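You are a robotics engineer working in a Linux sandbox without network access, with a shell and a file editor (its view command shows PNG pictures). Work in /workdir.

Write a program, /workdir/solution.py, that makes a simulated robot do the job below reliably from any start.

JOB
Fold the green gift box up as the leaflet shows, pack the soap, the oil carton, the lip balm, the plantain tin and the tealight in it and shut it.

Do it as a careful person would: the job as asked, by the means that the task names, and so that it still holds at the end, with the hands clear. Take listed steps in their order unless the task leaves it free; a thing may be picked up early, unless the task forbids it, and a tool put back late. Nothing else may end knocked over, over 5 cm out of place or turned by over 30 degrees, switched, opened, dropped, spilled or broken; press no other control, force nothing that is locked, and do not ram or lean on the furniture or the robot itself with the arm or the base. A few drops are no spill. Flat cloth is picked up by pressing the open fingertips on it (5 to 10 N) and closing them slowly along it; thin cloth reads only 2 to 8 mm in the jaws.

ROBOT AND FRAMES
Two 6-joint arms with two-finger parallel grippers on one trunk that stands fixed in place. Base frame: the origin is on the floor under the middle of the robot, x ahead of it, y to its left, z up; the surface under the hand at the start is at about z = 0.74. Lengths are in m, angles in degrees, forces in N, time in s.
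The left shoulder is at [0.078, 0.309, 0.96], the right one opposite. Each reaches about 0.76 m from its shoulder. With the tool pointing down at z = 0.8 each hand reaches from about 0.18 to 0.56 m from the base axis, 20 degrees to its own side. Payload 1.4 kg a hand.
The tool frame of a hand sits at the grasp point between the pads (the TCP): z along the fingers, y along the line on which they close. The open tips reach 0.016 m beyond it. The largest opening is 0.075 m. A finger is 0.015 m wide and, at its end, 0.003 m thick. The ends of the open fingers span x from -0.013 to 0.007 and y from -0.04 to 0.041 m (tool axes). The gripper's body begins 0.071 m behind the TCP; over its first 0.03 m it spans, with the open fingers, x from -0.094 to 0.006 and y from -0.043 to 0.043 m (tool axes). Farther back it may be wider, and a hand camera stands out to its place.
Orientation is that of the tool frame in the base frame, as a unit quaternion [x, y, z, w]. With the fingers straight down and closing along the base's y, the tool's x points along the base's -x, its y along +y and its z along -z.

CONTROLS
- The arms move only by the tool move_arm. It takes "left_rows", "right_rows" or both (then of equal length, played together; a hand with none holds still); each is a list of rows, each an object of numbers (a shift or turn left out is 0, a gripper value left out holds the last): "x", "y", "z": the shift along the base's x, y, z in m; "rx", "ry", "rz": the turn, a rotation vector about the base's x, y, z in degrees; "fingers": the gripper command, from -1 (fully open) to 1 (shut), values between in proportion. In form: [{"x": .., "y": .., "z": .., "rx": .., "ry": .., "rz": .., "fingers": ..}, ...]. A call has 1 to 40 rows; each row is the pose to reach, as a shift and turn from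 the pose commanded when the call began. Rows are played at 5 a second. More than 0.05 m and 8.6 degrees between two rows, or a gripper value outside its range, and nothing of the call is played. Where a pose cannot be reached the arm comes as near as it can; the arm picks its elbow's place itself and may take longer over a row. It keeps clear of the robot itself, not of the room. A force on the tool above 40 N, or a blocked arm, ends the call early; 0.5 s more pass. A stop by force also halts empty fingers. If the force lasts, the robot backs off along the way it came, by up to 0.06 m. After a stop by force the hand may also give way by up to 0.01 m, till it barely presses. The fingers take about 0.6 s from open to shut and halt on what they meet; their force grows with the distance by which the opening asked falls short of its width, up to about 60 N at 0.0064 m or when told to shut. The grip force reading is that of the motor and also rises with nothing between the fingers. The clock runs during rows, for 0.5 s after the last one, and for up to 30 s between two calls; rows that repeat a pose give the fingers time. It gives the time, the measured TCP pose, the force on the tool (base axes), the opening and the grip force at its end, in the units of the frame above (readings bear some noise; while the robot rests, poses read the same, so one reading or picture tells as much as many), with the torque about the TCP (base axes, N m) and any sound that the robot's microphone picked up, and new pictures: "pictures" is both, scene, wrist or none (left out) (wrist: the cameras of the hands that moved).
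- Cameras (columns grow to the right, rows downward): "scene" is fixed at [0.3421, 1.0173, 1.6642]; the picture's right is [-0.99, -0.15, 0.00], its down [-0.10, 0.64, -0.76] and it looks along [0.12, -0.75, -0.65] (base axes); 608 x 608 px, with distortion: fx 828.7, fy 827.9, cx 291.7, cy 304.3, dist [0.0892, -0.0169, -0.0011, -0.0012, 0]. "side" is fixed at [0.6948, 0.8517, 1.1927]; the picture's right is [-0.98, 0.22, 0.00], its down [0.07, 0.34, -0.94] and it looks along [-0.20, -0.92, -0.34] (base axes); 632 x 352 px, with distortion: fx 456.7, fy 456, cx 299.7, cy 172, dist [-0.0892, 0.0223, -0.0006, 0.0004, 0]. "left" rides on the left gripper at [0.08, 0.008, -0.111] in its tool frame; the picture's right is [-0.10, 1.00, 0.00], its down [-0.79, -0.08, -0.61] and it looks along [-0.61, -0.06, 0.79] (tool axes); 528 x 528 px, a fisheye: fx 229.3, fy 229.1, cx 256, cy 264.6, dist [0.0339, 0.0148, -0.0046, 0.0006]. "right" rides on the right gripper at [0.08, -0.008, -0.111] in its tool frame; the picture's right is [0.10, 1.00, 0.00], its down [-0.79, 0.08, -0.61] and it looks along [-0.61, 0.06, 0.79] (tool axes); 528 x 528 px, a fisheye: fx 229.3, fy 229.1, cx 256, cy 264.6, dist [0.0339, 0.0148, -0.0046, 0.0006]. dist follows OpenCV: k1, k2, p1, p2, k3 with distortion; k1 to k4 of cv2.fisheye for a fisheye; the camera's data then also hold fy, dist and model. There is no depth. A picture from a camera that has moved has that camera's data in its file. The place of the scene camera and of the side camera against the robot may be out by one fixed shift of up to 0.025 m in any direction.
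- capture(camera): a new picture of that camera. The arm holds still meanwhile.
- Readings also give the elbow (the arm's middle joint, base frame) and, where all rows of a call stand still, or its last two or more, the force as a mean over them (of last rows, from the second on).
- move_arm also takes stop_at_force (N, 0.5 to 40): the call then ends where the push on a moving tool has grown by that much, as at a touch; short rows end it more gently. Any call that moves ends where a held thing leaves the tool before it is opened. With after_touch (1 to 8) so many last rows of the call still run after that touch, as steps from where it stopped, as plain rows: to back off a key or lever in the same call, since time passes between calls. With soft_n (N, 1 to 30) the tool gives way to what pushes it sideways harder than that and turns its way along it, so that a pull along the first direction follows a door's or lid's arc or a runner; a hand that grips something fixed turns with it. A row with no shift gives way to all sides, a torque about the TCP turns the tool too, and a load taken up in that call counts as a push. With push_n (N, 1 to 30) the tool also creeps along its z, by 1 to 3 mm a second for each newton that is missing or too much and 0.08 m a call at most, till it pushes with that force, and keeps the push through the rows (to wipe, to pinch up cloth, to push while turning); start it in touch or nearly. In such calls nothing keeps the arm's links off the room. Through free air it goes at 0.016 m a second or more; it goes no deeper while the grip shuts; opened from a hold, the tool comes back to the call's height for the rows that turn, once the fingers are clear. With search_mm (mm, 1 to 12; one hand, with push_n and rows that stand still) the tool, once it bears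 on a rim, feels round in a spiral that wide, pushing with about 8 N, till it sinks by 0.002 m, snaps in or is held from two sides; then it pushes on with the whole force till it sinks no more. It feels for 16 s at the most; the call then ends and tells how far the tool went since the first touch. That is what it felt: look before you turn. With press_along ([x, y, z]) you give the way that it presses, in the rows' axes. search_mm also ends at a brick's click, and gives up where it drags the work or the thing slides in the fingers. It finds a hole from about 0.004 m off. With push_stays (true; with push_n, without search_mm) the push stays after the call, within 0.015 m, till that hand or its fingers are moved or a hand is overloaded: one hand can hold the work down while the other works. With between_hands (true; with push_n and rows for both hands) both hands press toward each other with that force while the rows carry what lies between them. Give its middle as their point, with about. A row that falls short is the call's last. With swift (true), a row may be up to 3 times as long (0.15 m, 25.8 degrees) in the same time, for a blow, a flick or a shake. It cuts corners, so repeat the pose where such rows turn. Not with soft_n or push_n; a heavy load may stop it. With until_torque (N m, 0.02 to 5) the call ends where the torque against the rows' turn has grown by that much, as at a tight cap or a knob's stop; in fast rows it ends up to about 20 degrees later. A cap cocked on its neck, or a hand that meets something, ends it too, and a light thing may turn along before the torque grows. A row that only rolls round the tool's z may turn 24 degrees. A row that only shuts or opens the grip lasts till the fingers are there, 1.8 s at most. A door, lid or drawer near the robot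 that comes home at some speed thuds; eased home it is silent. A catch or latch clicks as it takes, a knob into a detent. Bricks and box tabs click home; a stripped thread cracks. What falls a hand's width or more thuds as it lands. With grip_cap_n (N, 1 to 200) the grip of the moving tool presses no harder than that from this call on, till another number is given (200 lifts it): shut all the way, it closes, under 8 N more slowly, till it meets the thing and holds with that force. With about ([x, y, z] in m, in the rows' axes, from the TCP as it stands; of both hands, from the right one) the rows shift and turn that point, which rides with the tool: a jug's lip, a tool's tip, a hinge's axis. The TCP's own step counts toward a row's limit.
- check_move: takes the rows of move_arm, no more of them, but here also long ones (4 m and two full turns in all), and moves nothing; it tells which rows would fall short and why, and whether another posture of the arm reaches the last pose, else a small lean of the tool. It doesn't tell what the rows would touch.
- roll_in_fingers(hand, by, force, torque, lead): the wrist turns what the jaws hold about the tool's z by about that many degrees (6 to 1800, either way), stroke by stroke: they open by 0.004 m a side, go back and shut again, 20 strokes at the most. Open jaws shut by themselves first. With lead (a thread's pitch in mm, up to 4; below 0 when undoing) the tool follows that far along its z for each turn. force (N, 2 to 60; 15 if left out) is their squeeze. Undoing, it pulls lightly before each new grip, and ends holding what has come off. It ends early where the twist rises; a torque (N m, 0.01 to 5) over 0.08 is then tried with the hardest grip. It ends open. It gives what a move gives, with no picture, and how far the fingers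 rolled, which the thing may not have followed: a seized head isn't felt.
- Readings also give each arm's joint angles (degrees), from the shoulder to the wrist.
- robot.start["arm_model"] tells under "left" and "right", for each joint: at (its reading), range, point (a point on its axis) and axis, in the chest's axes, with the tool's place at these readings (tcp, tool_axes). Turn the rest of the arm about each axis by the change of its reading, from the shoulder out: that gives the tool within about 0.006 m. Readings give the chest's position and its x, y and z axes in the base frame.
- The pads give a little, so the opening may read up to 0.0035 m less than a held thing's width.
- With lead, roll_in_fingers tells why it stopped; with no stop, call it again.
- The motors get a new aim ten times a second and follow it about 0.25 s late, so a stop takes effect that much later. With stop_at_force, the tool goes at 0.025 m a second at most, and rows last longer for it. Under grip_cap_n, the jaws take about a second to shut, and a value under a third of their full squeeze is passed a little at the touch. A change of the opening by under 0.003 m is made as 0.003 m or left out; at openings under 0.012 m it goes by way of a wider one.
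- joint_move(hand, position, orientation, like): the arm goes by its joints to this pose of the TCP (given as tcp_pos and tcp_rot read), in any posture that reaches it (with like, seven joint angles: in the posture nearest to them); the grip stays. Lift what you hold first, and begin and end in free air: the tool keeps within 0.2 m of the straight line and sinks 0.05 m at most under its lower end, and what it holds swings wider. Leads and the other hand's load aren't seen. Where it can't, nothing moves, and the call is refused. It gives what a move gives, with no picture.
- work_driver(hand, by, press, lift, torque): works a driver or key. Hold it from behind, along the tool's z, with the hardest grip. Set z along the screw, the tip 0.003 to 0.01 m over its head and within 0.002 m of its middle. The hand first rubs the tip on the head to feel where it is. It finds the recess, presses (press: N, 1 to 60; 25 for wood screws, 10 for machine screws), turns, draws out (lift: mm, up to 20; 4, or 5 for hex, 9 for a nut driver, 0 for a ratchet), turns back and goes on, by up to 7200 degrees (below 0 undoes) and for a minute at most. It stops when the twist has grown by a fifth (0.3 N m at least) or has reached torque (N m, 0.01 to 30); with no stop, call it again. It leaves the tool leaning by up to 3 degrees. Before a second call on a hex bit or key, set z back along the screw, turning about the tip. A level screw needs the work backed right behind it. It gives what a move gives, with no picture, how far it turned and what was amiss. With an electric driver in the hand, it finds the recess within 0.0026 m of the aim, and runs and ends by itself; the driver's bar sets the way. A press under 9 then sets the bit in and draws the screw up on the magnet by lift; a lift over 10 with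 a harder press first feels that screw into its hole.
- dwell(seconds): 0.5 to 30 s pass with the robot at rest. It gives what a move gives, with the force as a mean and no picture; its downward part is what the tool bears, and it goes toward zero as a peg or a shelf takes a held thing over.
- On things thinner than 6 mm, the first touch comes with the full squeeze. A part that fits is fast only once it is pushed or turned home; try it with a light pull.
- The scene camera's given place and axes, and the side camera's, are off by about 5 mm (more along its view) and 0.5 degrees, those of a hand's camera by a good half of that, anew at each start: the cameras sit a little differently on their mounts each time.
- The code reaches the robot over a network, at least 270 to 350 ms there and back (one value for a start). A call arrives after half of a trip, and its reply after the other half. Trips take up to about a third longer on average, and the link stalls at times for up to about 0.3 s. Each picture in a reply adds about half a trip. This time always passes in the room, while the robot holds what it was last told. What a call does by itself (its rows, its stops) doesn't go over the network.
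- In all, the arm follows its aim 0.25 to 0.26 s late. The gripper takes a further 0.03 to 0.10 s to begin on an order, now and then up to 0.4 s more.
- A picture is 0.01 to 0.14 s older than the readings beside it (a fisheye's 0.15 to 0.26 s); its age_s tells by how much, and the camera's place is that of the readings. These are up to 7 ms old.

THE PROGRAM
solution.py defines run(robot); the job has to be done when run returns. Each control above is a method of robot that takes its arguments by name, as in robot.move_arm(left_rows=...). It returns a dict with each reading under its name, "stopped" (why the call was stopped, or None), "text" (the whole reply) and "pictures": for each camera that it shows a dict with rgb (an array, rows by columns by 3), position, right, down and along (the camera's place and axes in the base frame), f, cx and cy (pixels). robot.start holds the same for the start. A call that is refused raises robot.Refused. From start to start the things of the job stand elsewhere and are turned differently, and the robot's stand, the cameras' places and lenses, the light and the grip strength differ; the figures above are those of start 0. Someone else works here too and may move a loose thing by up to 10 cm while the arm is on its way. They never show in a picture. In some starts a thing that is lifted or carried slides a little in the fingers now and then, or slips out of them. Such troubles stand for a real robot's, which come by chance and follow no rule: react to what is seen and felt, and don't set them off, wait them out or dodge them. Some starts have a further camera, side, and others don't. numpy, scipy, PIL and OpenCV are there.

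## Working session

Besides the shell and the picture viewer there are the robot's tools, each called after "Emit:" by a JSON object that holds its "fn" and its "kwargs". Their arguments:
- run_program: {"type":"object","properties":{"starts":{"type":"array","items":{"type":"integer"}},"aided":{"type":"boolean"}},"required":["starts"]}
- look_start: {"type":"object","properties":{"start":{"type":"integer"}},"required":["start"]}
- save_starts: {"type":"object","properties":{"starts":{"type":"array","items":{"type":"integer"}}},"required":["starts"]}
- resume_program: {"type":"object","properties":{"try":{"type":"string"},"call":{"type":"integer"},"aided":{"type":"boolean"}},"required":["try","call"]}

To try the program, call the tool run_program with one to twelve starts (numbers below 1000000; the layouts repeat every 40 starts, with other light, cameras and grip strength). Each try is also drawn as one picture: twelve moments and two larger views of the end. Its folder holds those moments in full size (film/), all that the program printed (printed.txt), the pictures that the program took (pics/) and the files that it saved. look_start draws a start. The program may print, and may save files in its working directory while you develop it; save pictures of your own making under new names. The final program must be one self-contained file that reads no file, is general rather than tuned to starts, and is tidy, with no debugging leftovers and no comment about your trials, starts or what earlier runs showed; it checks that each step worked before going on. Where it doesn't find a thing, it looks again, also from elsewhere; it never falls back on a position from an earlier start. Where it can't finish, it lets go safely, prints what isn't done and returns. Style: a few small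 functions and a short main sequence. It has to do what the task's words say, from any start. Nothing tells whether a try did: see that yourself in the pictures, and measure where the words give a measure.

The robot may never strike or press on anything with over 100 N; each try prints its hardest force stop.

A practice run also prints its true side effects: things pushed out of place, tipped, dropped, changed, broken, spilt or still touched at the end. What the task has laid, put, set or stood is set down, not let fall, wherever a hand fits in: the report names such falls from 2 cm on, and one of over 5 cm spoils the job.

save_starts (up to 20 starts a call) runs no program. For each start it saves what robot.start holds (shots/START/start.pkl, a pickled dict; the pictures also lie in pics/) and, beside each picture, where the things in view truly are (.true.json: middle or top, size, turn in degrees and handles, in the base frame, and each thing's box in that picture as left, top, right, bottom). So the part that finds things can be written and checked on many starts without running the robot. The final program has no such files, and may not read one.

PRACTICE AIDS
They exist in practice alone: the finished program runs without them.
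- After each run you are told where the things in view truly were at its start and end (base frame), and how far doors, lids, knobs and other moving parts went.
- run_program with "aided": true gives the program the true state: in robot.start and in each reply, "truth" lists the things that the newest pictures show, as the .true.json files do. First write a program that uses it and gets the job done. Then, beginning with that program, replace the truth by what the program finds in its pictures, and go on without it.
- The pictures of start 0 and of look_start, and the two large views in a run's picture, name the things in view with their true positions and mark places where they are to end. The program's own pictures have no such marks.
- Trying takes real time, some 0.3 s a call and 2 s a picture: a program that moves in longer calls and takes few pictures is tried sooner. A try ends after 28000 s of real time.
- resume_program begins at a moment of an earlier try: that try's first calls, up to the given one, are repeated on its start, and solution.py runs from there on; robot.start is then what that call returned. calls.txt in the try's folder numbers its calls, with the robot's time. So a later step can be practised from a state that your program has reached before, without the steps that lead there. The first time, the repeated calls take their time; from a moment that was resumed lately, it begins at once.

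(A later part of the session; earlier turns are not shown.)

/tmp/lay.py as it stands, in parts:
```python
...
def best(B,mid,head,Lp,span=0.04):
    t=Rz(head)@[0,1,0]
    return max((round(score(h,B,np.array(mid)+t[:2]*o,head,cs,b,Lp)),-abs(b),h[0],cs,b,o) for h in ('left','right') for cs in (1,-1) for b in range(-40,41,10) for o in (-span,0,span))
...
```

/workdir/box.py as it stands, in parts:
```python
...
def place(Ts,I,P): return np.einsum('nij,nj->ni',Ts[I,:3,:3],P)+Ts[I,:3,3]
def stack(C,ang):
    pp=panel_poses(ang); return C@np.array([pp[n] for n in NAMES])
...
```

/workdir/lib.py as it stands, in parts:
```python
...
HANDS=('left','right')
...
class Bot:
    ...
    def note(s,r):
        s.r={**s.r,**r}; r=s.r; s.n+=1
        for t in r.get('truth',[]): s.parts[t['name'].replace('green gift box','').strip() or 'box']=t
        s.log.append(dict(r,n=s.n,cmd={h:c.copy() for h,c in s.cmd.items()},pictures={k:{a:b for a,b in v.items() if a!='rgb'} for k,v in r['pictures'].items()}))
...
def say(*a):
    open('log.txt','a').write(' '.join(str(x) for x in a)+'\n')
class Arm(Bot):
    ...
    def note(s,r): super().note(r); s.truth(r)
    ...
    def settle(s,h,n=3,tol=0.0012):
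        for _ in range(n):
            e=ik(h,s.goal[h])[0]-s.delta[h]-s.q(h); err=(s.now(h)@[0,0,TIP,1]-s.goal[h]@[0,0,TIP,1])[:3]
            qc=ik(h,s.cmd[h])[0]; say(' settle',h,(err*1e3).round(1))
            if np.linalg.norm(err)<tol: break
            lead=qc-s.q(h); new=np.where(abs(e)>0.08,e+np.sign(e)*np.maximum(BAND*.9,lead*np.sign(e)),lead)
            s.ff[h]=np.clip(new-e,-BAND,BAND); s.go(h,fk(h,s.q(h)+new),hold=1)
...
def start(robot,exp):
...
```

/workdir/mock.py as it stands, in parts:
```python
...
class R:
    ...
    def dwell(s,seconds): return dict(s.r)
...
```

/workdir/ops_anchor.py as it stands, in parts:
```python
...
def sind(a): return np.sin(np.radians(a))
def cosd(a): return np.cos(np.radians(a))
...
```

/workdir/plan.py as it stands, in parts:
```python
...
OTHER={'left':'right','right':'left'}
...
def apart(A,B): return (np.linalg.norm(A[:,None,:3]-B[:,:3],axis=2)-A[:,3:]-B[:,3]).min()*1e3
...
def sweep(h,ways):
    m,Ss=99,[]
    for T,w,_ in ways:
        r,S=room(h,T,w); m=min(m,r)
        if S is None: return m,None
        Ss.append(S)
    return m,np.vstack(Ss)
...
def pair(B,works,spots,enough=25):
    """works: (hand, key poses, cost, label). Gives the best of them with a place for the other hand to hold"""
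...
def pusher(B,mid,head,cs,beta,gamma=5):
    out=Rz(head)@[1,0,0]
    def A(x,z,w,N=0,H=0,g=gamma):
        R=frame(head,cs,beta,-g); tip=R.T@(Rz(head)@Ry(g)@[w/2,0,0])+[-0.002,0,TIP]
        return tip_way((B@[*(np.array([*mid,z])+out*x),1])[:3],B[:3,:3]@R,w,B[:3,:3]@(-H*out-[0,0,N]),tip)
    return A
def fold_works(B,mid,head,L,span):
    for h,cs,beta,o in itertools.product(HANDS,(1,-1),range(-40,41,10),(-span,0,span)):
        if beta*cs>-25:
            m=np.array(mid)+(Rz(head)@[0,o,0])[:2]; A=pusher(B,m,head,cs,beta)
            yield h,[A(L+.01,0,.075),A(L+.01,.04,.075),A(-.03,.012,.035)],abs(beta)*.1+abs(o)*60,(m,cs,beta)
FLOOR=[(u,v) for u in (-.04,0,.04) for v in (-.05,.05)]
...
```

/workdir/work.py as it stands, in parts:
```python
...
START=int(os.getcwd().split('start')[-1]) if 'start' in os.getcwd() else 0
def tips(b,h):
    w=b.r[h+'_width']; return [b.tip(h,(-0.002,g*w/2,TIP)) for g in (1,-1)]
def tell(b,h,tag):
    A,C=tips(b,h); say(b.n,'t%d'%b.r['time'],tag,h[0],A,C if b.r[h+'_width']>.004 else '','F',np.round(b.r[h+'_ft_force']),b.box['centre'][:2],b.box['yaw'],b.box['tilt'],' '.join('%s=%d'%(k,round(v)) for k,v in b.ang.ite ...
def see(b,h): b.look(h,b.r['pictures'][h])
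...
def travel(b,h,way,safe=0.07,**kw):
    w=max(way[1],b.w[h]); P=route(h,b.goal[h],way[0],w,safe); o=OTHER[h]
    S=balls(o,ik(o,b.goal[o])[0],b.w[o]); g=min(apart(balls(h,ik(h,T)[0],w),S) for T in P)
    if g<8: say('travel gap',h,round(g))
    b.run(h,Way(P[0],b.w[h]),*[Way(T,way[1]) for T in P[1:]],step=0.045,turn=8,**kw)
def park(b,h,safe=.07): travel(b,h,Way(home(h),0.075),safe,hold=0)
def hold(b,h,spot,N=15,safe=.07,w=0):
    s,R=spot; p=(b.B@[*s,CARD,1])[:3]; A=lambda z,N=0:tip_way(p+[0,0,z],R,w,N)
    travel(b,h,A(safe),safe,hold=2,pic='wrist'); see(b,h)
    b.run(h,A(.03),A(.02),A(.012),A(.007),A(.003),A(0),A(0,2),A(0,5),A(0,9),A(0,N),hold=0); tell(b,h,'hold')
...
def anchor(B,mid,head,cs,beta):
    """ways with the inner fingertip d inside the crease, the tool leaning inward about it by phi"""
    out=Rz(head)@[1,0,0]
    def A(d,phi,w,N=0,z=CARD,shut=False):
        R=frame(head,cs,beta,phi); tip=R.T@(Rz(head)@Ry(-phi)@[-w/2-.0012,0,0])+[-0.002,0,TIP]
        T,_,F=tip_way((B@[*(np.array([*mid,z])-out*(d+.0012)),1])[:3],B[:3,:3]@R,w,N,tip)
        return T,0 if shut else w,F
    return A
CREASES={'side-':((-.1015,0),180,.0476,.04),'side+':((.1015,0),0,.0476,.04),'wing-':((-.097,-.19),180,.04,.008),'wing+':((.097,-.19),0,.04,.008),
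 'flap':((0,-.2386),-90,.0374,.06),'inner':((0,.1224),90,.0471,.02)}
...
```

```bash
cd /workdir; cat >> work.py <<'EOF'
def standing(B,ang,skip=()):
    """points on the edges of the panels that are off the table, as small balls"""
    P=place(stack(B,ang),EI,EP); ok=(P[:,2]>TABLE+.008)&~np.isin(EI,[NAMES.index(n) for n in skip])
    return np.r_[np.c_[P[ok][::2],np.full(ok.sum(),.002)[::2]],[[9,9,9,0]]]
def best_stroke(B,ang,name,lean=45):
    mid,head,L,span=CREASES[name]; best=(-999,); O=standing(B,ang,[name,'fear'+name[-1],'bear'+name[-1]] if 'side' in name else [name])
    for h,cs,beta,o in itertools.product(HANDS,(1,-1),range(-40,41,10),(-span,-span/2,0,span/2,span) if span>.03 else (-span,0,span)):
        if beta*cs>-25:
            m=np.array(mid)+(Rz(head)@[0,o,0])[:2]; A=anchor(B,m,head,cs,beta)
            r,S=sweep(h,[A(.012,-4,.07),A(.012,-4,.07,z=.05),A(.012,lean,.06),A(.04,35,.02)])
            if r>0: r=min(r,apart(S,O)+15)
            s=min(r,35)-abs(beta)*.15-abs(o)*60
            if s>best[0]: best=(s,h,m,cs,beta,r)
    return best
def gap_at(d,L,phi,top):
    """opening at which the outer fingertip has folded the panel to top, or the panel's edge is near the inner finger"""
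    while -L*cosd(top)>d+(L*sind(top)-.0014)*np.tan(np.radians(phi))-.001: top-=1
    return (d*sind(top)+.0014)/sind(top-phi),top
def crease(b,name,rest=85,top=160,cap=8,d0=.018,N=14,lean=45):
    _,head,L,_=CREASES[name]; _,h,mid,cs,beta,r=best_stroke(b.B,b.ang,name,lean); say('plan',name,h,mid,cs,beta,round(r))
    if r<3: return
    if b.goal[OTHER[h]][2,3]<.93: park(b,OTHER[h])
    travel(b,h,anchor(b.B,mid,head,cs,beta)(.015,0,.07,z=.04),hold=2,pic='wrist')
    for k in range(6):
        see(b,h); th=b.ang[name]; tell(b,h,' rest')
        if th>=rest: return
        A=anchor(b.B.copy(),mid,head,cs,beta); run=L*cosd(th); d=min(.068-run,L+.002,d0 if th<10 else 1); w=min(d+run+(.007 if th<35 else .012),.075); p0=-4 if th<10 else 0
        b.run(h,A(d,p0,w,z=max(.03,L*sind(th)+.015)),A(d,p0,w,z=.011),step=.012,hold=0,grip_cap_n=200); b.settle(h,1)
        down=[A(d,p0,w,z=.007),A(d,p0,w),*[A(d,p0,w,n) for n in (2,4,7,10,N)]]
        if th<35:
            b.run(h,*down,A(d,p0,w-.0031,N),A(d,p0,w-.0062,N),hold=0); b.w[h]=0
            b.run(h,A(d,p0,d+run,N,shut=True),hold=1,grip_cap_n=cap); tell(b,h,' shut w%.1f g%.1f'%(b.r[h+'_width']*1e3,b.r[h+'_gripper_force']))
            b.run(h,*[A(d,p,d+run,N,shut=True) for p in np.linspace(p0,lean,8)[1:]],turn=8,hold=1); phi=lean; b.w[h]=b.r[h+'_width']
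        else:
            phi=35; w1=(d+.002)/cosd(phi); w2,t=gap_at(d,L,phi,top)
            b.run(h,*down,*[A(d,phi*s,w+(w1-w)*s,N) for s in np.linspace(0,1,8)[1:]],*[A(d,phi,x,N) for x in np.linspace(w1,w2,8)[1:]],hold=2)
        tell(b,h,' lean w%.1f g%.1f'%(b.r[h+'_width']*1e3,b.r[h+'_gripper_force']))
        b.run(h,A(d,phi,.075,N),A(d,phi*.5,.075,N*.7),A(d,10,.075,0),A(d,5,.075,z=.012),A(d,0,.075,z=L+.02),turn=8,hold=2,pic='wrist',grip_cap_n=200)
EOF
cat > solution.py <<'EOF'
import sys; sys.path.insert(0,'/workdir')
from work import *
def run(robot): start(robot,exp)
def exp(b):
    park(b,'left'); park(b,'right')
    for n in ('side+','side-','wing+','wing-','flap'): crease(b,n)
EOF
sed -i 's/^lib.Arm.look=.*/lib.Arm.look=lambda s,h,c=None:s.ang.update({k:(s.ang.get(k,0)+31)%124 if k[:4] in ("side","wing","flap") else 0 for k in lib.NAMES[1:]})\nlib.Arm.truth=(lambda f:lambda s,r:None if s.ang else f(s,r))(lib.Arm.truth)/' mock.py; python3 mock.py 5
```

```text
time 213.30000000000004 calls 81
plan side+ right [ 0.1015 -0.02  ] 1 20 26
plan side- right [-0.1015  0.    ] -1 -20 26
plan wing+ right [ 0.097 -0.19 ] 1 0 30
plan wing- right [-0.097 -0.198] -1 0 29
plan flap right [-0.03   -0.2386] 1 0 30
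```

Emit:
{"fn": "run_program", "kwargs": {"starts": [5,30,37,24], "aided": true}}

```text
start 5: the program ran to its end; ended at 351 s after 121 calls; force stops 1, the hardest at 40 N; side effects: gift box lid is still touched; picture: runs/033_start5/film.png
truly, at the start (base frame, m): green gift box middle [0.418, -0.017, 0.741], turned 167.0 degrees; soap middle [0.386, 0.377, 0.75], turned -60.0 degrees; green gift box inside top [0.418, -0.019, 0.743], turned 167.0 degrees; oil carton middle [0.408, -0.447, 0.751], turned -10.0 degrees; lip balm middle [0.439, -0.367, 0.751], turned -105.0 degrees; plantain tin middle [0.397, 0.253, 0.749], turned 104.0 degrees; tealight middle [0.464, 0.23, 0.748], turned -92.0 degrees; lavender oil bottle middle [0.18, 0.71, 0.94], turned -140.0 degrees; green gift box right back ear middle [0.275, -0.076, 0.741], turned to 0.0 degrees (shut 90.0, open 0.0); green gift box right lid wing middle [0.265, -0.166, 0.741], turned to 0.0 degrees (shut 90.0, open 0.0); green gift box right side middle [0.296, 0.012, 0.741], turned to 0.0 degrees (shut 90.0, open 0.0); green gift box back wall middle [0.397, -0.106, 0.741], turned to -0.0 degrees (shut 90.0, open 0.0); green gift box lid middle [0.377, -0.19, 0.741], turned to -0.0 degrees (shut 90.0, open 0.0); green gift box lid flap middle [0.358, -0.269, 0.741], turned to 0.0 degrees (shut 90.0, open 0.0); green gift box right front ear middle [0.317, 0.102, 0.741], turned to -0.0 degrees (shut 90.0, open 0.0); desk fan middle [0.44, 0.775, 1.099], turned -176.0 degrees
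truly, at the end (base frame, m): green gift box middle [0.426, 0.0, 0.742], turned 169.0 degrees; soap middle [0.386, 0.377, 0.75], turned -60.0 degrees; green gift box inside top [0.426, -0.001, 0.743], turned 169.0 degrees; oil carton middle [0.408, -0.447, 0.751], turned -10.0 degrees; lip balm middle [0.439, -0.367, 0.751], turned -105.0 degrees; plantain tin middle [0.397, 0.253, 0.749], turned 104.0 degrees; tealight middle [0.464, 0.23, 0.748], turned -92.0 degrees; green gift box right lid wing middle [0.279, -0.155, 0.743], turned to 3.9 degrees (shut 90.0, open 0.0); green gift box right back ear middle [0.299, -0.067, 0.764], turned to 0.1 degrees (shut 90.0, open 0.0); green gift box lid middle [0.392, -0.174, 0.741], turned to 0.0 degrees (shut 90.0, open 0.0); green gift box lid flap middle [0.377, -0.254, 0.742], turned to 0.3 degrees (shut 90.0, open 0.0); green gift box back wall middle [0.409, -0.089, 0.742], turned to -0.0 degrees (shut 90.0, open 0.0); green gift box right side middle [0.316, 0.022, 0.764], turned to 64.6 degrees (shut 90.0, open 0.0); green gift box left lid wing middle [0.491, -0.196, 0.759], turned to 75.8 degrees (shut 90.0, open 0.0); green gift box left back ear middle [0.532, -0.113, 0.743], turned to 0.7 degrees (shut 90.0, open 0.0); lavender oil bottle middle [0.18, 0.71, 0.94], turned -140.0 degrees
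truly, parts that move: green gift box right back ear turns from 90 (shut) to 0 (open) degrees: 0 at the start, 0 to 0.1 on the way, 0.1 at the end; green gift box right lid wing turns from 90 (shut) to 0 (open) degrees: 0 at the start, 0 to 3.9 on the way, 3.9 at the end; green gift box right side turns from 90 (shut) to 0 (open) degrees: 0 at the start, 0 to 126.2 on the way, 64.6 at the end; green gift box back wall turns from 90 (shut) to 0 (open) degrees: -0 at the start, -0.1 to 0.2 on the way, -0 at the end; green gift box lid turns from 90 (shut) to 0 (open) degrees: -0 at the start, -0.2 to 0.1 on the way, 0 at the end; green gift box lid flap turns from 90 (shut) to 0 (open) degrees: 0 at the start, 0 to 0.3 on the way, 0.3 at the end; green gift box right front ear turns from 90 (shut) to 0 (open) degrees: -0 at the start, -0 to 0.4 on the way, 0.3 at the end; green gift box left lid wing turns from 90 (shut) to 0 (open) degrees: 0 at the start, 0 to 145.5 on the way, 75.8 at the end

start 30: the program ran to its end; ended at 145 s after 49 calls; force stops 0; side effects: none; picture: runs/033_start30/film.png
truly, at the start (base frame, m): green gift box middle [0.381, 0.021, 0.741], turned 174.0 degrees; soap middle [0.387, 0.396, 0.75], turned -95.0 degrees; green gift box inside top [0.381, 0.019, 0.743], turned 174.0 degrees; oil carton middle [0.372, -0.371, 0.751], turned -89.0 degrees; lip balm middle [0.363, -0.308, 0.751], turned -113.0 degrees; plantain tin middle [0.368, 0.312, 0.749], turned 64.0 degrees; tealight middle [0.44, 0.316, 0.748], turned -73.0 degrees; green gift box right back ear middle [0.247, -0.057, 0.741], turned to 0.0 degrees (shut 90.0, open 0.0); green gift box right side middle [0.255, 0.033, 0.741], turned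 to 0.0 degrees (shut 90.0, open 0.0); green gift box right lid wing middle [0.249, -0.147, 0.741], turned to 0.0 degrees (shut 90.0, open 0.0); green gift box back wall middle [0.372, -0.07, 0.741], turned to -0.0 degrees (shut 90.0, open 0.0); green gift box lid middle [0.364, -0.156, 0.741], turned to -0.0 degrees (shut 90.0, open 0.0); green gift box right front ear middle [0.264, 0.125, 0.741], turned to -0.0 degrees (shut 90.0, open 0.0); green gift box lid flap middle [0.356, -0.237, 0.741], turned to 0.0 degrees (shut 90.0, open 0.0); green gift box front wall middle [0.39, 0.112, 0.741], turned to -0.0 degrees (shut 90.0, open 0.0); green gift box inner wall middle [0.395, 0.167, 0.741], turned to -0.0 degrees (shut 90.0, open 0.0)
truly, at the end (base frame, m): green gift box middle [0.373, 0.022, 0.741], turned 175.0 degrees; soap middle [0.387, 0.396, 0.75], turned -95.0 degrees; green gift box inside top [0.373, 0.02, 0.743], turned 175.0 degrees; oil carton middle [0.372, -0.371, 0.751], turned -89.0 degrees; lip balm middle [0.363, -0.308, 0.751], turned -113.0 degrees; plantain tin middle [0.368, 0.312, 0.749], turned 64.0 degrees; tealight middle [0.44, 0.316, 0.748], turned -73.0 degrees; green gift box right side middle [0.247, 0.033, 0.742], turned to 0.1 degrees (shut 90.0, open 0.0); green gift box right back ear middle [0.24, -0.058, 0.742], turned to 0.2 degrees (shut 90.0, open 0.0); green gift box right front ear middle [0.255, 0.125, 0.742], turned to 0.3 degrees (shut 90.0, open 0.0); green gift box back wall middle [0.365, -0.069, 0.742], turned to 0.0 degrees (shut 90.0, open 0.0); green gift box right lid wing middle [0.243, -0.148, 0.742], turned to 0.1 degrees (shut 90.0, open 0.0); green gift box front wall middle [0.381, 0.113, 0.742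], turned to 0.2 degrees (shut 90.0, open 0.0); green gift box wall top middle [0.383, 0.141, 0.742], turned to -0.0 degrees (shut 90.0, open 0.0); green gift box lid middle [0.358, -0.155, 0.742], turned to -0.0 degrees (shut 90.0, open 0.0); green gift box inner wall middle [0.385, 0.168, 0.742], turned to -0.0 degrees (shut 90.0, open 0.0)
truly, parts that move: green gift box right back ear turns from 90 (shut) to 0 (open) degrees: 0 at the start, 0 to 0.2 on the way, 0.2 at the end; green gift box right side turns from 90 (shut) to 0 (open) degrees: 0 at the start, 0 to 0.2 on the way, 0.1 at the end; green gift box right lid wing turns from 90 (shut) to 0 (open) degrees: 0 at the start, 0 to 0.1 on the way, 0.1 at the end; green gift box back wall turns from 90 (shut) to 0 (open) degrees: -0 at the start, -0 to 0.2 on the way, 0 at the end; green gift box lid turns from 90 (shut) to 0 (open) degrees: -0 at the start, -0.1 to -0 on the way, -0 at the end; green gift box right front ear turns from 90 (shut) to 0 (open) degrees: -0 at the start, -0 to 0.3 on the way, 0.3 at the end; green gift box lid flap turns from 90 (shut) to 0 (open) degrees: 0 at the start, 0 to 0 on the way, 0 at the end; green gift box front wall turns from 90 (shut) to 0 (open) degrees: -0 at the start, -0 to 0.3 on the way, 0.2 at the end

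start 37: the program ran to its end; ended at 89 s after 32 calls; force stops 0; side effects: gift box is still touched; picture: runs/033_start37/film.png
truly, at the start (base frame, m): green gift box middle [0.451, -0.033, 0.741], turned 168.0 degrees; soap middle [0.406, 0.352, 0.75], turned -68.0 degrees; green gift box inside top [0.45, -0.035, 0.743], turned 168.0 degrees; oil carton middle [0.413, -0.449, 0.751], turned -119.0 degrees; lip balm middle [0.403, -0.367, 0.751], turned 38.0 degrees; plantain tin middle [0.377, 0.226, 0.749], turned -41.0 degrees; tealight middle [0.514, 0.26, 0.748], turned 42.0 degrees; green gift box right lid wing middle [0.299, -0.184, 0.741], turned to 0.0 degrees (shut 90.0, open 0.0); green gift box lid middle [0.412, -0.206, 0.741], turned to -0.0 degrees (shut 90.0, open 0.0); green gift box right back ear middle [0.308, -0.094, 0.741], turned to 0.0 degrees (shut 90.0, open 0.0); green gift box back wall middle [0.431, -0.122, 0.741], turned to -0.0 degrees (shut 90.0, open 0.0); green gift box lid flap middle [0.395, -0.286, 0.741], turned to 0.0 degrees (shut 90.0, open 0.0); lid middle [0.18, 0.71, 0.974], turned -140.0 degrees; green gift box right side middle [0.327, -0.006, 0.741], turned to 0.0 degrees (shut 90.0, open 0.0); green gift box left lid wing middle [0.524, -0.234, 0.741], turned to 0.0 degrees (shut 90.0, open 0.0); green gift box left back ear middle [0.554, -0.149, 0.741], turned to 0.0 degrees (shut 90.0, open 0.0)
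truly, at the end (base frame, m): green gift box middle [0.541, 0.001, 0.741], turned 173.0 degrees; soap middle [0.406, 0.352, 0.75], turned -68.0 degrees; green gift box inside top [0.541, -0.001, 0.743], turned 173.0 degrees; oil carton middle [0.413, -0.449, 0.751], turned -119.0 degrees; lip balm middle [0.403, -0.367, 0.751], turned 38.0 degrees; plantain tin middle [0.377, 0.226, 0.749], turned -41.0 degrees; tealight middle [0.514, 0.26, 0.748], turned 42.0 degrees; green gift box back wall middle [0.53, -0.09, 0.742], turned to 0.2 degrees (shut 90.0, open 0.0); green gift box left back ear middle [0.654, -0.105, 0.746], turned to 0.6 degrees (shut 90.0, open 0.0); green gift box left side middle [0.666, -0.015, 0.746], turned to 10.5 degrees (shut 90.0, open 0.0); green gift box lid middle [0.519, -0.175, 0.742], turned to -0.2 degrees (shut 90.0, open 0.0); green gift box left lid wing middle [0.633, -0.192, 0.742], turned to 0.8 degrees (shut 90.0, open 0.0); green gift box front wall middle [0.553, 0.091, 0.742], turned to 0.2 degrees (shut 90.0, open 0.0); green gift box right back ear middle [0.405, -0.073, 0.742], turned to 0.4 degrees (shut 90.0, open 0.0); green gift box left front ear middle [0.678, 0.077, 0.746], turned to 0.2 degrees (shut 90.0, open 0.0); green gift box right side middle [0.416, 0.017, 0.742], turned to 0.5 degrees (shut 90.0, open 0.0)
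truly, parts that move: green gift box right lid wing turns from 90 (shut) to 0 (open) degrees: 0 at the start, 0 to 0 on the way, 0 at the end; green gift box lid turns from 90 (shut) to 0 (open) degrees: -0 at the start, -0.3 to -0 on the way, -0.2 at the end; green gift box right back ear turns from 90 (shut) to 0 (open) degrees: 0 at the start, 0 to 0.4 on the way, 0.4 at the end; green gift box back wall turns from 90 (shut) to 0 (open) degrees: -0 at the start, -0 to 0.5 on the way, 0.2 at the end; green gift box lid flap turns from 90 (shut) to 0 (open) degrees: 0 at the start, 0 to 0 on the way, 0 at the end; green gift box right side turns from 90 (shut) to 0 (open) degrees: 0 at the start, 0 to 0.5 on the way, 0.5 at the end; green gift box left lid wing turns from 90 (shut) to 0 (open) degrees: 0 at the start, 0 to 0.8 on the way, 0.8 at the end; green gift box left back ear turns from 90 (shut) to 0 (open) degrees: 0 at the start, 0 to 0.6 on the way, 0.6 at the end

start 24: the program ran to its end; ended at 151 s after 49 calls; force stops 0; side effects: none; picture: runs/033_start24/film.png
truly, at the start (base frame, m): green gift box middle [0.398, -0.106, 0.741], turned 156.0 degrees; soap middle [0.339, 0.307, 0.75], turned -7.0 degrees; green gift box inside top [0.397, -0.107, 0.743], turned 156.0 degrees; oil carton middle [0.38, -0.518, 0.751], turned 153.0 degrees; lip balm middle [0.389, -0.411, 0.751], turned -65.0 degrees; plantain tin middle [0.345, 0.199, 0.749], turned 168.0 degrees; tealight middle [0.458, 0.235, 0.748], turned -103.0 degrees; green gift box lid middle [0.325, -0.267, 0.741], turned to -0.0 degrees (shut 90.0, open 0.0); green gift box back wall middle [0.361, -0.189, 0.741], turned to -0.0 degrees (shut 90.0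, open 0.0); green gift box left lid wing middle [0.429, -0.317, 0.741], turned to 0.0 degrees (shut 90.0, open 0.0); green gift box lid flap middle [0.292, -0.342, 0.741], turned to 0.0 degrees (shut 90.0, open 0.0); green gift box right front ear middle [0.321, 0.03, 0.741], turned to -0.0 degrees (shut 90.0, open 0.0); green gift box left back ear middle [0.476, -0.24, 0.741], turned to 0.0 degrees (shut 90.0, open 0.0); green gift box right lid wing middle [0.219, -0.222, 0.741], turned to 0.0 degrees (shut 90.0, open 0.0); green gift box right back ear middle [0.246, -0.137, 0.741], turned to 0.0 degrees (shut 90.0, open 0.0); green gift box right side middle [0.283, -0.054, 0.741], turned to 0.0 degrees (shut 90.0, open 0.0)
truly, at the end (base frame, m): green gift box middle [0.347, -0.085, 0.741], turned 158.0 degrees; soap middle [0.339, 0.307, 0.75], turned -7.0 degrees; green gift box inside top [0.346, -0.087, 0.743], turned 158.0 degrees; oil carton middle [0.38, -0.518, 0.751], turned 153.0 degrees; lip balm middle [0.389, -0.411, 0.751], turned -65.0 degrees; plantain tin middle [0.345, 0.199, 0.749], turned 168.0 degrees; tealight middle [0.458, 0.235, 0.748], turned -103.0 degrees; green gift box right side middle [0.23, -0.038, 0.744], turned to 6.3 degrees (shut 90.0, open 0.0); green gift box right front ear middle [0.265, 0.048, 0.744], turned to 0.3 degrees (shut 90.0, open 0.0); green gift box right back ear middle [0.196, -0.122, 0.744], turned to 0.2 degrees (shut 90.0, open 0.0); green gift box front wall middle [0.381, -0.001, 0.742], turned to 0.2 degrees (shut 90.0, open 0.0); green gift box wall top middle [0.391, 0.025, 0.742], turned to -0.0 degrees (shut 90.0, open 0.0); green gift box back wall middle [0.312, -0.17, 0.742], turned to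 0.0 degrees (shut 90.0, open 0.0); green gift box inner wall middle [0.402, 0.051, 0.742], turned to -0.0 degrees (shut 90.0, open 0.0); green gift box right lid wing middle [0.172, -0.209, 0.742], turned to -0.0 degrees (shut 90.0, open 0.0); green gift box lid middle [0.28, -0.249, 0.742], turned to -0.0 degrees (shut 90.0, open 0.0)
truly, parts that move: green gift box lid turns from 90 (shut) to 0 (open) degrees: -0 at the start, -0.1 to -0 on the way, -0 at the end; green gift box back wall turns from 90 (shut) to 0 (open) degrees: -0 at the start, -0 to 0.1 on the way, 0 at the end; green gift box left lid wing turns from 90 (shut) to 0 (open) degrees: 0 at the start, 0 to 0.1 on the way, 0.1 at the end; green gift box lid flap turns from 90 (shut) to 0 (open) degrees: 0 at the start, 0 to 0 on the way, 0 at the end; green gift box right front ear turns from 90 (shut) to 0 (open) degrees: -0 at the start, -0 to 0.3 on the way, 0.3 at the end; green gift box left back ear turns from 90 (shut) to 0 (open) degrees: 0 at the start, 0 to 0.2 on the way, 0.2 at the end; green gift box right lid wing turns from 90 (shut) to 0 (open) degrees: 0 at the start, 0 to 0 on the way, -0 at the end; green gift box right back ear turns from 90 (shut) to 0 (open) degrees: 0 at the start, 0 to 0.2 on the way, 0.2 at the end
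```

```bash
cd /workdir; cat > brief.py <<'EOF'
"""short form of the newest run's logs: only the angles that changed"""
import sys,glob,re
n=sorted(glob.glob('/workdir/runs/*'))[-1].split('/')[-1][:3]; drop=sys.argv[1] if len(sys.argv)>1 else 'settle|look'
for d in sorted(glob.glob(f'/workdir/runs/{n}_*')):
    if len(sys.argv)>2 and not d.endswith('start'+sys.argv[2]): continue
    print('==',d[14:]); old={}
    for l in open(d+'/log.txt'):
        if re.search(drop,l) or re.match(r'\s*(File|\^|~|y"|out=|s\.play|say\()',l): continue
        A=dict(re.findall(r'(\w+[+-]?)=(-?\d+)',l)); l=re.sub(r'\w+[+-]?=-?\d+','',l)
        if re.match(r'\d+ t',l):
            l=re.sub(r' F \[[^]]*\]','',l.rstrip())+' '+' '.join(f'{k}={A.get(k,0)}' for k in {**old,**A} if abs(int(A.get(k,0))-int(old.get(k,0)))>1); old={**{k:0 for k in old},**A}
        print(re.sub(r'\s+',' ',l).replace('[ ','[').replace(' ]',']')[:190])
EOF
python3 brief.py
```

```text
== 033_start24
plan side+ right [0.1015 -0.02] 1 0 30 
3 t14 rest r [81.9 -18.4 37.3] [151.9 -21.4 36.5] [0.398, -0.106] 156.0 0 
7 t26 shut w57.1 g5.5 r [90.3 -21.9 2.2] [147.4 -21.6 -0.] [0.399, -0.106] 156.0 0 
8 t29 lean w10.8 g0.1 r [93.8 -21.7 4.4] [101.9 -21.7 11.4] [0.396, -0.104] 156.0 0 
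9 t33 rest r [88. -17.5 66.6] [162.9 -17.1 67.7] [0.395, -0.104] 156.0 0 
13 t46 shut w56.6 g4.8 r [92.5 -18.1 2.2] [149. -17.9 0.2] [0.396, -0.104] 156.0 0 
14 t48 lean w26.6 g0.0 r [93.2 -18.7 6.] [112.9 -19. 23.9] [0.393, -0.103] 156.0 0 
15 t52 rest r [87.7 -22.1 68.] [162.6 -22.1 68.3] [0.392, -0.102] 156.0 0 
19 t64 shut w45.4 g5.7 r [102.2 -18.7 1.4] [147.6 -18.4 0.2] [0.392, -0.101] 156.0 0 side+=2
20 t67 lean w43.7 g12.8 r [98.6 -19.4 6.1] [130. -19.7 36.5] [0.383, -0.101] 156.0 0 side+=46
21 t70 rest r [95. -18.1 72.3] [169.9 -18.2 72.8] [0.383, -0.101] 156.0 0 side+=19
25 t83 shut w54.2 g5.2 r [91.8 -21.4 1.7] [146. -22. 2.7] [0.38, -0.099] 157.0 0 side+=22
26 t86 lean w43.2 g7.6 r [98.2 -21.9 5.4] [129.4 -23.1 35.2] [0.373, -0.096] 157.0 0 side+=63
27 t89 rest r [88.3 -23.9 65.9] [163.2 -24.5 65.4] [0.373, -0.096] 157.0 0 side+=28
31 t102 shut w69.6 g5.6 r [73.5 -19.5 0.9] [143.1 -19.4 1.] [0.373, -0.097] 157.0 0 side+=30
32 t104 lean w42.5 g5.7 r [97.8 -20.4 4.6] [128.3 -20.9 34.1] [0.358, -0.088] 157.0 0 side+=66
33 t108 rest r [92.5 -24.4 67.] [167.1 -24.7 66.8] [0.358, -0.088] 157.0 0 side+=34
37 t121 shut w13.0 g5.6 r [91.2 -22.6 0.9] [104.2 -22.7 0.5] [0.356, -0.088] 157.0 0 side+=84
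38 t123 lean w2.4 g21.6 r [93.7 -23.6 4.2] [0.349, -0.086] 158.0 0 side+=131
plan side- right [-0.1015 0.02] -1 0 30 
40 t130 rest r [-157.1 12.2 36.1] [-87. 13.3 35.4] [0.348, -0.086] 158.0 0 side+=68
44 t138 shut w58.1 g11.5 r [-149. 18.4 -0.1] [-90.9 18.4 2.] [0.347, -0.085] 158.0 0 
45 t141 lean w35.5 g0.1 r [-117.1 16.9 29.5] [-92.1 17.3 4.3] [0.347, -0.085] 158.0 0 side-=6
46 t144 rest r [-158.7 27.2 68.] [-83.8 26.8 67.4] [0.347, -0.085] 158.0 0 
NOTE 49 ["right hand out of reach, approached as far as the arm can: row 7 (row 7: the arm would meet the robot's body; short by 0.007 m and 1.0 degrees)"] 
STOP 49 None 
Exception: stop 
 
== 033_start30
plan side+ right [0.1015 -0.02] 1 20 26 
3 t15 rest r [80.3 -21.8 34.5] [150.3 -18.8 34.6] [0.381, 0.021] 174.0 0 
7 t27 shut w49.0 g5.4 r [96. -20.2 2.6] [145. -20.2 1.1] [0.383, 0.021] 174.0 0 side+=2
8 t30 lean w19.3 g0.1 r [95.6 -21.9 3.8] [109.4 -21.7 17.3] [0.379, 0.021] 174.0 0 side+=0
9 t33 rest r [93.3 -14.8 69.9] [168.2 -14.7 72.6] [0.379, 0.021] 174.0 0 
13 t46 shut w53.2 g5.7 r [98.3 -21.3 5.4] [151.5 -21.2 4.5] [0.379, 0.021] 174.0 0 
14 t48 lean w27.7 g0.0 r [92.9 -19.7 10.1] [112.2 -19.7 29.9] [0.38, 0.021] 174.0 0 
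15 t52 rest r [83.3 -21. 66.8] [158.3 -21. 67.2] [0.38, 0.021] 174.0 0 
19 t64 shut w53.5 g5.9 r [97.2 -20.8 5.2] [150.7 -20.8 4.3] [0.38, 0.021] 174.0 0 
20 t67 lean w25.2 g0.1 r [94. -21.6 10.3] [111.5 -22. 28.4] [0.38, 0.021] 175.0 0 
21 t70 rest r [86.3 -21.8 67.2] [161.3 -22.1 68.] [0.38, 0.021] 175.0 0 
25 t79 shut w53.8 g6.3 r [98.1 -21.5 6.1] [151.9 -20.9 5.4] [0.38, 0.021] 175.0 0 
26 t81 lean w28.0 g0.1 r [94.6 -19.3 11.5] [114.1 -19.4 31.7] [0.38, 0.021] 175.0 0 
27 t84 rest r [85.7 -22.2 66.9] [160.7 -22.3 67.1] [0.38, 0.021] 175.0 0 
31 t92 shut w55.4 g3.5 r [95.3 -21.9 4.5] [150.6 -21.3 3.4] [0.38, 0.021] 175.0 0 
32 t95 lean w41.7 g0.0 r [98.7 -18.2 9.2] [127.5 -18.4 39.4] [0.377, 0.022] 174.0 0 side+=20
33 t98 rest r [86.8 -19.8 65.7] [161.8 -19.8 66.1] [0.378, 0.022] 174.0 0 side+=15
37 t110 shut w69.4 g6.2 r [79.9 -20.3 4.] [149.3 -20. 4.5] [0.378, 0.022] 174.0 0 
38 t113 lean w45.1 g0.1 r [90.2 -19.6 7.5] [121.6 -20.3 39.8] [0.372, 0.022] 175.0 0 side+=21
plan side- right [-0.1015 -0.02] -1 -10 20 
40 t120 rest r [-160.1 -32.4 33.3] [-90.2 -31.1 31.7] [0.377, 0.023] 175.0 0 
44 t133 shut w63.6 g3.9 r [-151.1 -21.3 -1.] [-87.5 -21.6 0.7] [0.374, 0.024] 175.0 0 
45 t135 lean w31.6 g0.0 r [-114.6 -25.2 24.8] [-92.3 -25.2 2.5] [0.374, 0.023] 175.0 0 
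46 t138 rest r [-154.5 -13.3 69.2] [-80. -13.1 69.4] [0.373, 0.022] 175.0 0 
NOTE 49 ["right hand out of reach, approached as far as the arm can: row 8 (row 8: the arm would meet the robot's body; short by 0.004 m and 1.0 degrees)"] 
STOP 49 None 
Exception: stop 
 
== 033_start37
plan side+ right [0.1015 -0.02] 1 30 21 
3 t12 rest r [80.1 -19. 36.5] [150.1 -18. 35.9] [0.451, -0.033] 168.0 0 
7 t25 shut w61.0 g9.2 r [86.5 -18.8 4.8] [147.5 -17.7 2.] [0.453, -0.034] 167.0 0 
8 t27 lean w36.5 g0.0 r [77. -27.2 5.1] [102.5 -27. 31.2] [0.461, -0.032] 168.0 0 side+=4
9 t31 rest r [69.5 -26.5 66.7] [144.5 -27.5 68.2] [0.471, -0.028] 168.0 0 
margin right -2.4176198173979646 
margin right -0.35360653424432176 
13 t39 shut w67.3 g5.8 r [86.5 -17. 3.2] [153.8 -15.9 1.2] [0.474, -0.029] 168.0 0 
14 t43 lean w13.2 g0.1 r [92.8 -26.7 7.3] [102.2 -26.4 16.6] [0.467, -0.028] 168.0 0 side+=26
15 t47 rest r [90. -20. 81.5] [164.6 -22. 85.5] [0.475, -0.026] 170.0 0 side+=22
19 t57 shut w44.0 g3.1 r [87.7 -22.7 10.] [131.7 -23.3 11.] [0.478, -0.026] 171.0 0 side+=0
20 t59 lean w0.0 g14.7 r [79.4 -29. 14.8] [0.483, -0.026] 171.0 0 side+=10
margin right 0.8231090628596505 
21 t63 rest r [71.3 -29.1 78.8] [145.8 -32.1 82.3] [0.491, -0.02] 172.0 0 
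margin right -17.871452098137674 
margin right -15.761992499075618 
margin right -12.286597611587569 
25 t71 shut w57.0 g5.5 r [77.9 -30.8 24.2] [134.8 -31.1 27.4] [0.497, -0.018] 173.0 0 side+=0
26 t73 lean w18.7 g0.1 r [84.6 -23.9 54.3] [96.2 -24.9 69.] [0.514, -0.013] 173.0 0 side+=10
margin right -23.417395028348942 
27 t77 rest r [27.5 -66.7 77.9] [101.9 -69.1 80.1] [0.537, -0.001] 172.0 0 
margin right -67.13889647729809 
margin right -65.20972559919447 
margin right -61.771633901172684 
31 t86 shut w58.5 g3.3 r [40.9 -49.4 25.6] [99.2 -50.1 29.5] [0.538, 0.0] 173.0 0 
margin right -37.10210408536907 
STOP 32 stopped in row 7 (right hand): the arm was blocked (hand on something outside); the commanded pose is now the measured one 
Exception: stop 
 
== 033_start5
plan side+ right [0.1015 -0.02] 1 20 26 
3 t13 rest r [81.6 -11.7 41.5] [151.6 -13. 42.2] [0.418, -0.017] 167.0 0 
7 t21 shut w59.2 g6.5 r [87.9 -20.7 3.5] [147. -20.3 1.3] [0.42, -0.018] 167.0 0 
8 t23 lean w35.8 g0.1 r [83.2 -23.8 4.2] [108.8 -23.5 29.2] [0.421, -0.018] 167.0 0 
9 t27 rest r [78.2 -24. 67.8] [153.1 -24.7 68.5] [0.428, -0.016] 167.0 0 
13 t39 shut w59.8 g6.3 r [89.7 -21. 3.6] [149.5 -20.8 1.5] [0.43, -0.016] 167.0 0 
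14 t42 lean w30.6 g0.0 r [83.4 -24.5 6.] [105.3 -24.1 27.4] [0.431, -0.016] 167.0 0 
15 t46 rest r [76.3 -25. 69.4] [150.8 -25.6 70.1] [0.437, -0.014] 168.0 0 
margin right 0.49287718807922154 
margin right 2.9169888468614236 
19 t58 shut w58.7 g6.1 r [93.2 -21.8 5.7] [151.9 -21.5 4.] [0.438, -0.014] 168.0 0 
20 t61 lean w25.0 g0.1 r [86.8 -25.5 9.5] [104.8 -25.3 26.9] [0.439, -0.014] 168.0 0 
21 t65 rest r [77.9 -25.7 67.5] [152.7 -26.3 67.1] [0.446, -0.012] 168.0 0 
margin right -8.564557692665398 
margin right -6.181948797197023 
margin right -2.946432403366006 
25 t77 shut w0.0 g5.0 r [127.6 -22.1 4.9] [0.446, -0.011] 169.0 0 
26 t79 lean w0.0 g4.7 r [112.4 -25.5 8.6] [0.431, -0.011] 168.0 0 
margin right -1.6098403411076712 
27 t83 rest r [102. -17. 77.1] [176.8 -16.5 79.6] [0.431, -0.011] 168.0 0 
margin right 0.3031232371143444 
31 t91 shut w61.6 g5.2 r [91.1 -21.6 4.9] [152.6 -21. 3.1] [0.431, -0.011] 168.0 0 
32 t94 lean w31.7 g0.0 r [84.3 -25.8 8.3] [107.1 -25.4 30.4] [0.432, -0.011] 168.0 0 
33 t97 rest r [70.7 -29.9 67.5] [145.2 -30.7 67.4] [0.44, -0.008] 169.0 0 
margin right -6.73139774284226 
margin right -4.339772845634915 
margin right -1.0954770010068726 
37 t110 shut w61.7 g5.7 r [88.2 -21.8 2.8] [149.8 -21.6 0.5] [0.441, -0.008] 169.0 0 
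38 t112 lean w34.7 g0.2 r [80.5 -29. 5.4] [105.7 -28.3 29.3] [0.441, -0.008] 169.0 0 side+=2
margin right 0.23386618006804305 
plan side- right [-0.1015 -0.04] -1 -20 24 
margin right -0.01800626105286085 
40 t122 rest r [-154.1 -38.2 35.] [-84.6 -37.6 34.8] [0.451, -0.005] 170.0 0 
44 t130 shut w64.6 g10.8 r [-151.8 -42.8 -1.4] [-87.3 -43.7 0.8] [0.449, -0.004] 170.0 0 
45 t134 lean w11.5 g0.0 r [-104.1 -51.7 10.] [-95.8 -51.7 2.] [0.447, -0.004] 170.0 0 side-=5
46 t138 rest r [-159.9 -37.9 67.9] [-85.4 -37.3 67.5] [0.448, -0.004] 170.0 0 
50 t146 shut w65.3 g9.8 r [-150.9 -41.1 -1.2] [-85.6 -42.1 1.1] [0.445, -0.003] 170.0 0 
51 t149 lean w29.2 g0.0 r [-109.2 -46.7 22.2] [-88.3 -46.6 1.9] [0.444, -0.004] 170.0 0 
52 t153 rest r [-154.8 -41.2 70.] [-79.7 -41.2 69.9] [0.444, -0.004] 170.0 0 
56 t161 shut w66.6 g5.1 r [-151.6 -40.7 -0.5] [-85.1 -41.2 1.8] [0.442, -0.003] 170.0 0 
57 t163 lean w42.5 g0.0 r [-114.6 -44.2 32.3] [-84.2 -44.1 2.6] [0.441, -0.003] 170.0 0 side-=8
58 t167 rest r [-157.1 -41.3 67.7] [-82. -41.1 67.] [0.441, -0.003] 170.0 0 
62 t179 shut w64.3 g10.0 r [-150. -40. 0.1] [-85.8 -40.1 2.2] [0.438, -0.002] 170.0 0 
63 t182 lean w43.4 g0.0 r [-123.7 -45.8 34.5] [-93.7 -46.4 3.2] [0.439, -0.003] 170.0 0 side-=27
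64 t185 rest r [-158.2 -40.1 66.1] [-83.7 -40.1 65.9] [0.439, -0.003] 170.0 0 
68 t198 shut w66.1 g7.8 r [-143.9 -41.3 2.8] [-77.8 -41.1 2.2] [0.438, -0.003] 170.0 0 side-=29
69 t201 lean w45.0 g0.0 r [-124.8 -44.2 36.8] [-93.6 -45. 4.3] [0.443, -0.005] 170.0 0 side-=73
70 t204 rest r [-159.9 -38.4 72.4] [-85.4 -38.9 72.2] [0.446, -0.006] 170.0 0 side-=37
73 t213 lean w16.9 g0.1 r [-90.4 -40.9 14.3] [-76.8 -40.9 4.2] [0.445, -0.006] 170.0 0 side-=126
plan wing+ right [0.097 -0.198] 1 0 30 
75 t221 rest r [78. -200.5 36.3] [147.8 -201.4 35.] [0.445, -0.006] 170.0 0 side-=66
79 t233 shut w53.5 g5.0 r [82.3 -197.8 0.1] [135.7 -197.6 -2.8] [0.446, -0.006] 170.0 0 
80 t235 lean w21.2 g0.0 r [84.9 -198.3 -0.8] [100.3 -198.4 13.8] [0.443, -0.005] 170.0 0 
81 t239 rest r [79.1 -200.1 57.9] [154.2 -200. 57.7] [0.443, -0.005] 170.0 0 
85 t252 shut w51.1 g7.3 r [85.1 -196.2 -1.5] [136.1 -196. -4.1] [0.443, -0.005] 170.0 0 
86 t254 lean w27.7 g0.1 r [80.2 -198.1 -1.] [100.5 -198.5 17.9] [0.438, -0.005] 171.0 0 
87 t257 rest r [82.6 -201.5 60.4] [157.5 -202.4 60.7] [0.438, -0.005] 171.0 0 
91 t270 shut w53.6 g7.3 r [84.4 -198. 0.3] [137.9 -198. -2.] [0.439, -0.006] 171.0 0 
92 t273 lean w29.3 g0.1 r [84.2 -197.3 1.6] [105. -197.3 22.1] [0.436, -0.005] 171.0 0 wing+=7
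93 t276 rest r [79.9 -199.6 60.] [154.8 -200. 59.7] [0.436, -0.005] 171.0 0 
97 t283 shut w51.8 g5.4 r [86.4 -197.8 -0.3] [138.2 -197.1 -2.8] [0.436, -0.005] 171.0 0 
98 t286 lean w19.4 g0.0 r [88.6 -199. 1.5] [102.6 -199. 15.] [0.432, -0.003] 171.0 0 wing+=14
99 t290 rest r [85.6 -199.1 60.] [160.1 -198.5 60.5] [0.432, -0.003] 171.0 0 
103 t302 shut w70.0 g6.2 r [65.2 -197. 0.] [135.2 -196.9 -0.3] [0.432, -0.003] 171.0 0 
104 t304 lean w45.5 g0.0 r [83.1 -197.1 2.] [115.6 -196.1 33.9] [0.428, 0.001] 169.0 0 wing+=60
105 t308 rest r [77.2 -197.7 59.4] [152.3 -196. 58.9] [0.428, 0.001] 169.0 0 wing+=32
109 t320 shut w35.5 g8.0 r [63.1 -200.4 -0.2] [98.6 -200.5 -1.9] [0.429, 0.001] 169.0 0 wing+=87
110 t323 lean w14.6 g0.2 r [64.1 -201.1 1.5] [74.9 -201.2 11.4] [0.428, 0.001] 170.0 0 wing+=146
plan wing- right [-0.097 -0.19] -1 -10 29 
112 t331 rest r [-155.7 -190.3 38.5] [-85.7 -190.1 38.] [0.428, 0.001] 169.0 0 wing+=76
116 t339 shut w56.2 g9.3 r [-139.1 -189. -0.] [-83. -189.5 2.] [0.427, 0.001] 169.0 0 
117 t342 lean w27.2 g0.0 r [-105.7 -193.1 26.5] [-86.6 -192.6 7.2] [0.426, 0.001] 169.0 0 wing-=4
118 t345 rest r [-152.1 -189.8 59.6] [-77. -188.9 60.1] [0.426, 0.0] 169.0 0 
STOP 121 stopped in row 4 (right hand): the force on the tool passed its limit at 40 N (the readings are from after the stop); the commanded pose is now the measured one 
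Exception: stop 
 
```

```bash
cd /workdir; cat > solution.py <<'EOF'
import sys; sys.path.insert(0,'/workdir')
from work import *
def run(robot): start(robot,exp)
def exp(b):
    park(b,'left'); park(b,'right'); L=.0476; W=.06
    g=-1; mid,head=(g*.1015,0),90-90*g
    _,h,(mid,cs,beta),spot,m=pair(b.B,fold_works(b.B,mid,head,L,.04),FLOOR); o=OTHER[h]
    hold(b,o,spot,N=24)
    A=pusher(b.B.copy(),mid,head,cs,beta)
    travel(b,h,A(L+.01,.035,W),hold=2,pic='wrist'); see(b,h)
    for gam,H,N in ((5,8,4),(5,8,18),(5,4,18),(12,8,18),(12,4,18),(2,11,18),(20,8,22),(35,10,22)) if START<40 else ((5,4,4),(5,6,12),(8,6,24),(2,6,24),(28,6,24),(42,10,24)):
        A=pusher(b.B.copy(),mid,head,cs,beta,gam); w=W if gam>4 else .075
        b.run(h,A(L+.006,.02,w),A(L+.006,.008,w),step=.008,hold=0); b.settle(h,1)
        b.run(h,A(L+.006,.004,w),A(L+.006,0,w),A(L+.006,0,w,3),A(L+.003,0,w,3),A(L,0,w,3,1),A(L,0,w,3,2),A(L,0,w,N,2),A(L,0,w,N,H+2),hold=1); tell(b,h,'edge g%d H%d N%d'%(gam,H,N))
        b.run(h,A(L,0,w,3,H),A(L,.005,w,0,H),A(L,.010,w,0,H),hold=0); S=[]
        for k in range(9):
            S.append('%.1f/%.1f'%(L*1e3*sind(b.ang['side-']),min(t[2] for t in tips(b,h))))
            if b.ang['side-']<1.5: break
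            b.note(b.robot.dwell(seconds=.5 if k<5 else 2))
        say('   ',*S)
        b.run(h,A(L,.012,w),A(L+.015,.015,w),hold=0)
EOF
python3 mock.py 24;python3 mock.py 64
```

```text
time 104.70000000000002 calls 45
    42.0/38.4 42.0/38.4 42.0/38.4 42.0/38.4 42.0/38.4 42.0/38.4 42.0/38.4 42.0/38.4 42.0/38.4
    42.0/38.4 42.0/38.4 42.0/38.4 42.0/38.4 42.0/38.4 42.0/38.4 42.0/38.4 42.0/38.4 42.0/38.4
    42.0/29.6 42.0/29.6 42.0/29.6 42.0/29.6 42.0/29.6 42.0/29.6 42.0/29.6 42.0/29.6 42.0/29.6
    42.0/41.1 42.0/41.1 42.0/41.1 42.0/41.1 42.0/41.1 42.0/41.1 42.0/41.1 42.0/41.1 42.0/41.1
    42.0/31.0 42.0/31.0 42.0/31.0 42.0/31.0 42.0/31.0 42.0/31.0 42.0/31.0 42.0/31.0 42.0/31.0
    42.0/42.8 42.0/42.8 42.0/42.8 42.0/42.8 42.0/42.8 42.0/42.8 42.0/42.8 42.0/42.8 42.0/42.8
    42.0/43.6 42.0/43.6 42.0/43.6 42.0/43.6 42.0/43.6 42.0/43.6 42.0/43.6 42.0/43.6 42.0/43.6
    42.0/51.2 42.0/51.2 42.0/51.2 42.0/51.2 42.0/51.2 42.0/51.2 42.0/51.2 42.0/51.2 42.0/51.2

time 84.89999999999999 calls 35
    42.0/29.6 42.0/29.6 42.0/29.6 42.0/29.6 42.0/29.6 42.0/29.6 42.0/29.6 42.0/29.6 42.0/29.6
    42.0/33.8 42.0/33.8 42.0/33.8 42.0/33.8 42.0/33.8 42.0/33.8 42.0/33.8 42.0/33.8 42.0/33.8
    42.0/34.7 42.0/34.7 42.0/34.7 42.0/34.7 42.0/34.7 42.0/34.7 42.0/34.7 42.0/34.7 42.0/34.7
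    42.0/32.1 42.0/32.1 42.0/32.1 42.0/32.1 42.0/32.1 42.0/32.1 42.0/32.1 42.0/32.1 42.0/32.1
    42.0/38.7 42.0/38.7 42.0/38.7 42.0/38.7 42.0/38.7 42.0/38.7 42.0/38.7 42.0/38.7 42.0/38.7
    42.0/49.9 42.0/49.9 42.0/49.9 42.0/49.9 42.0/49.9 42.0/49.9 42.0/49.9 42.0/49.9 42.0/49.9
```

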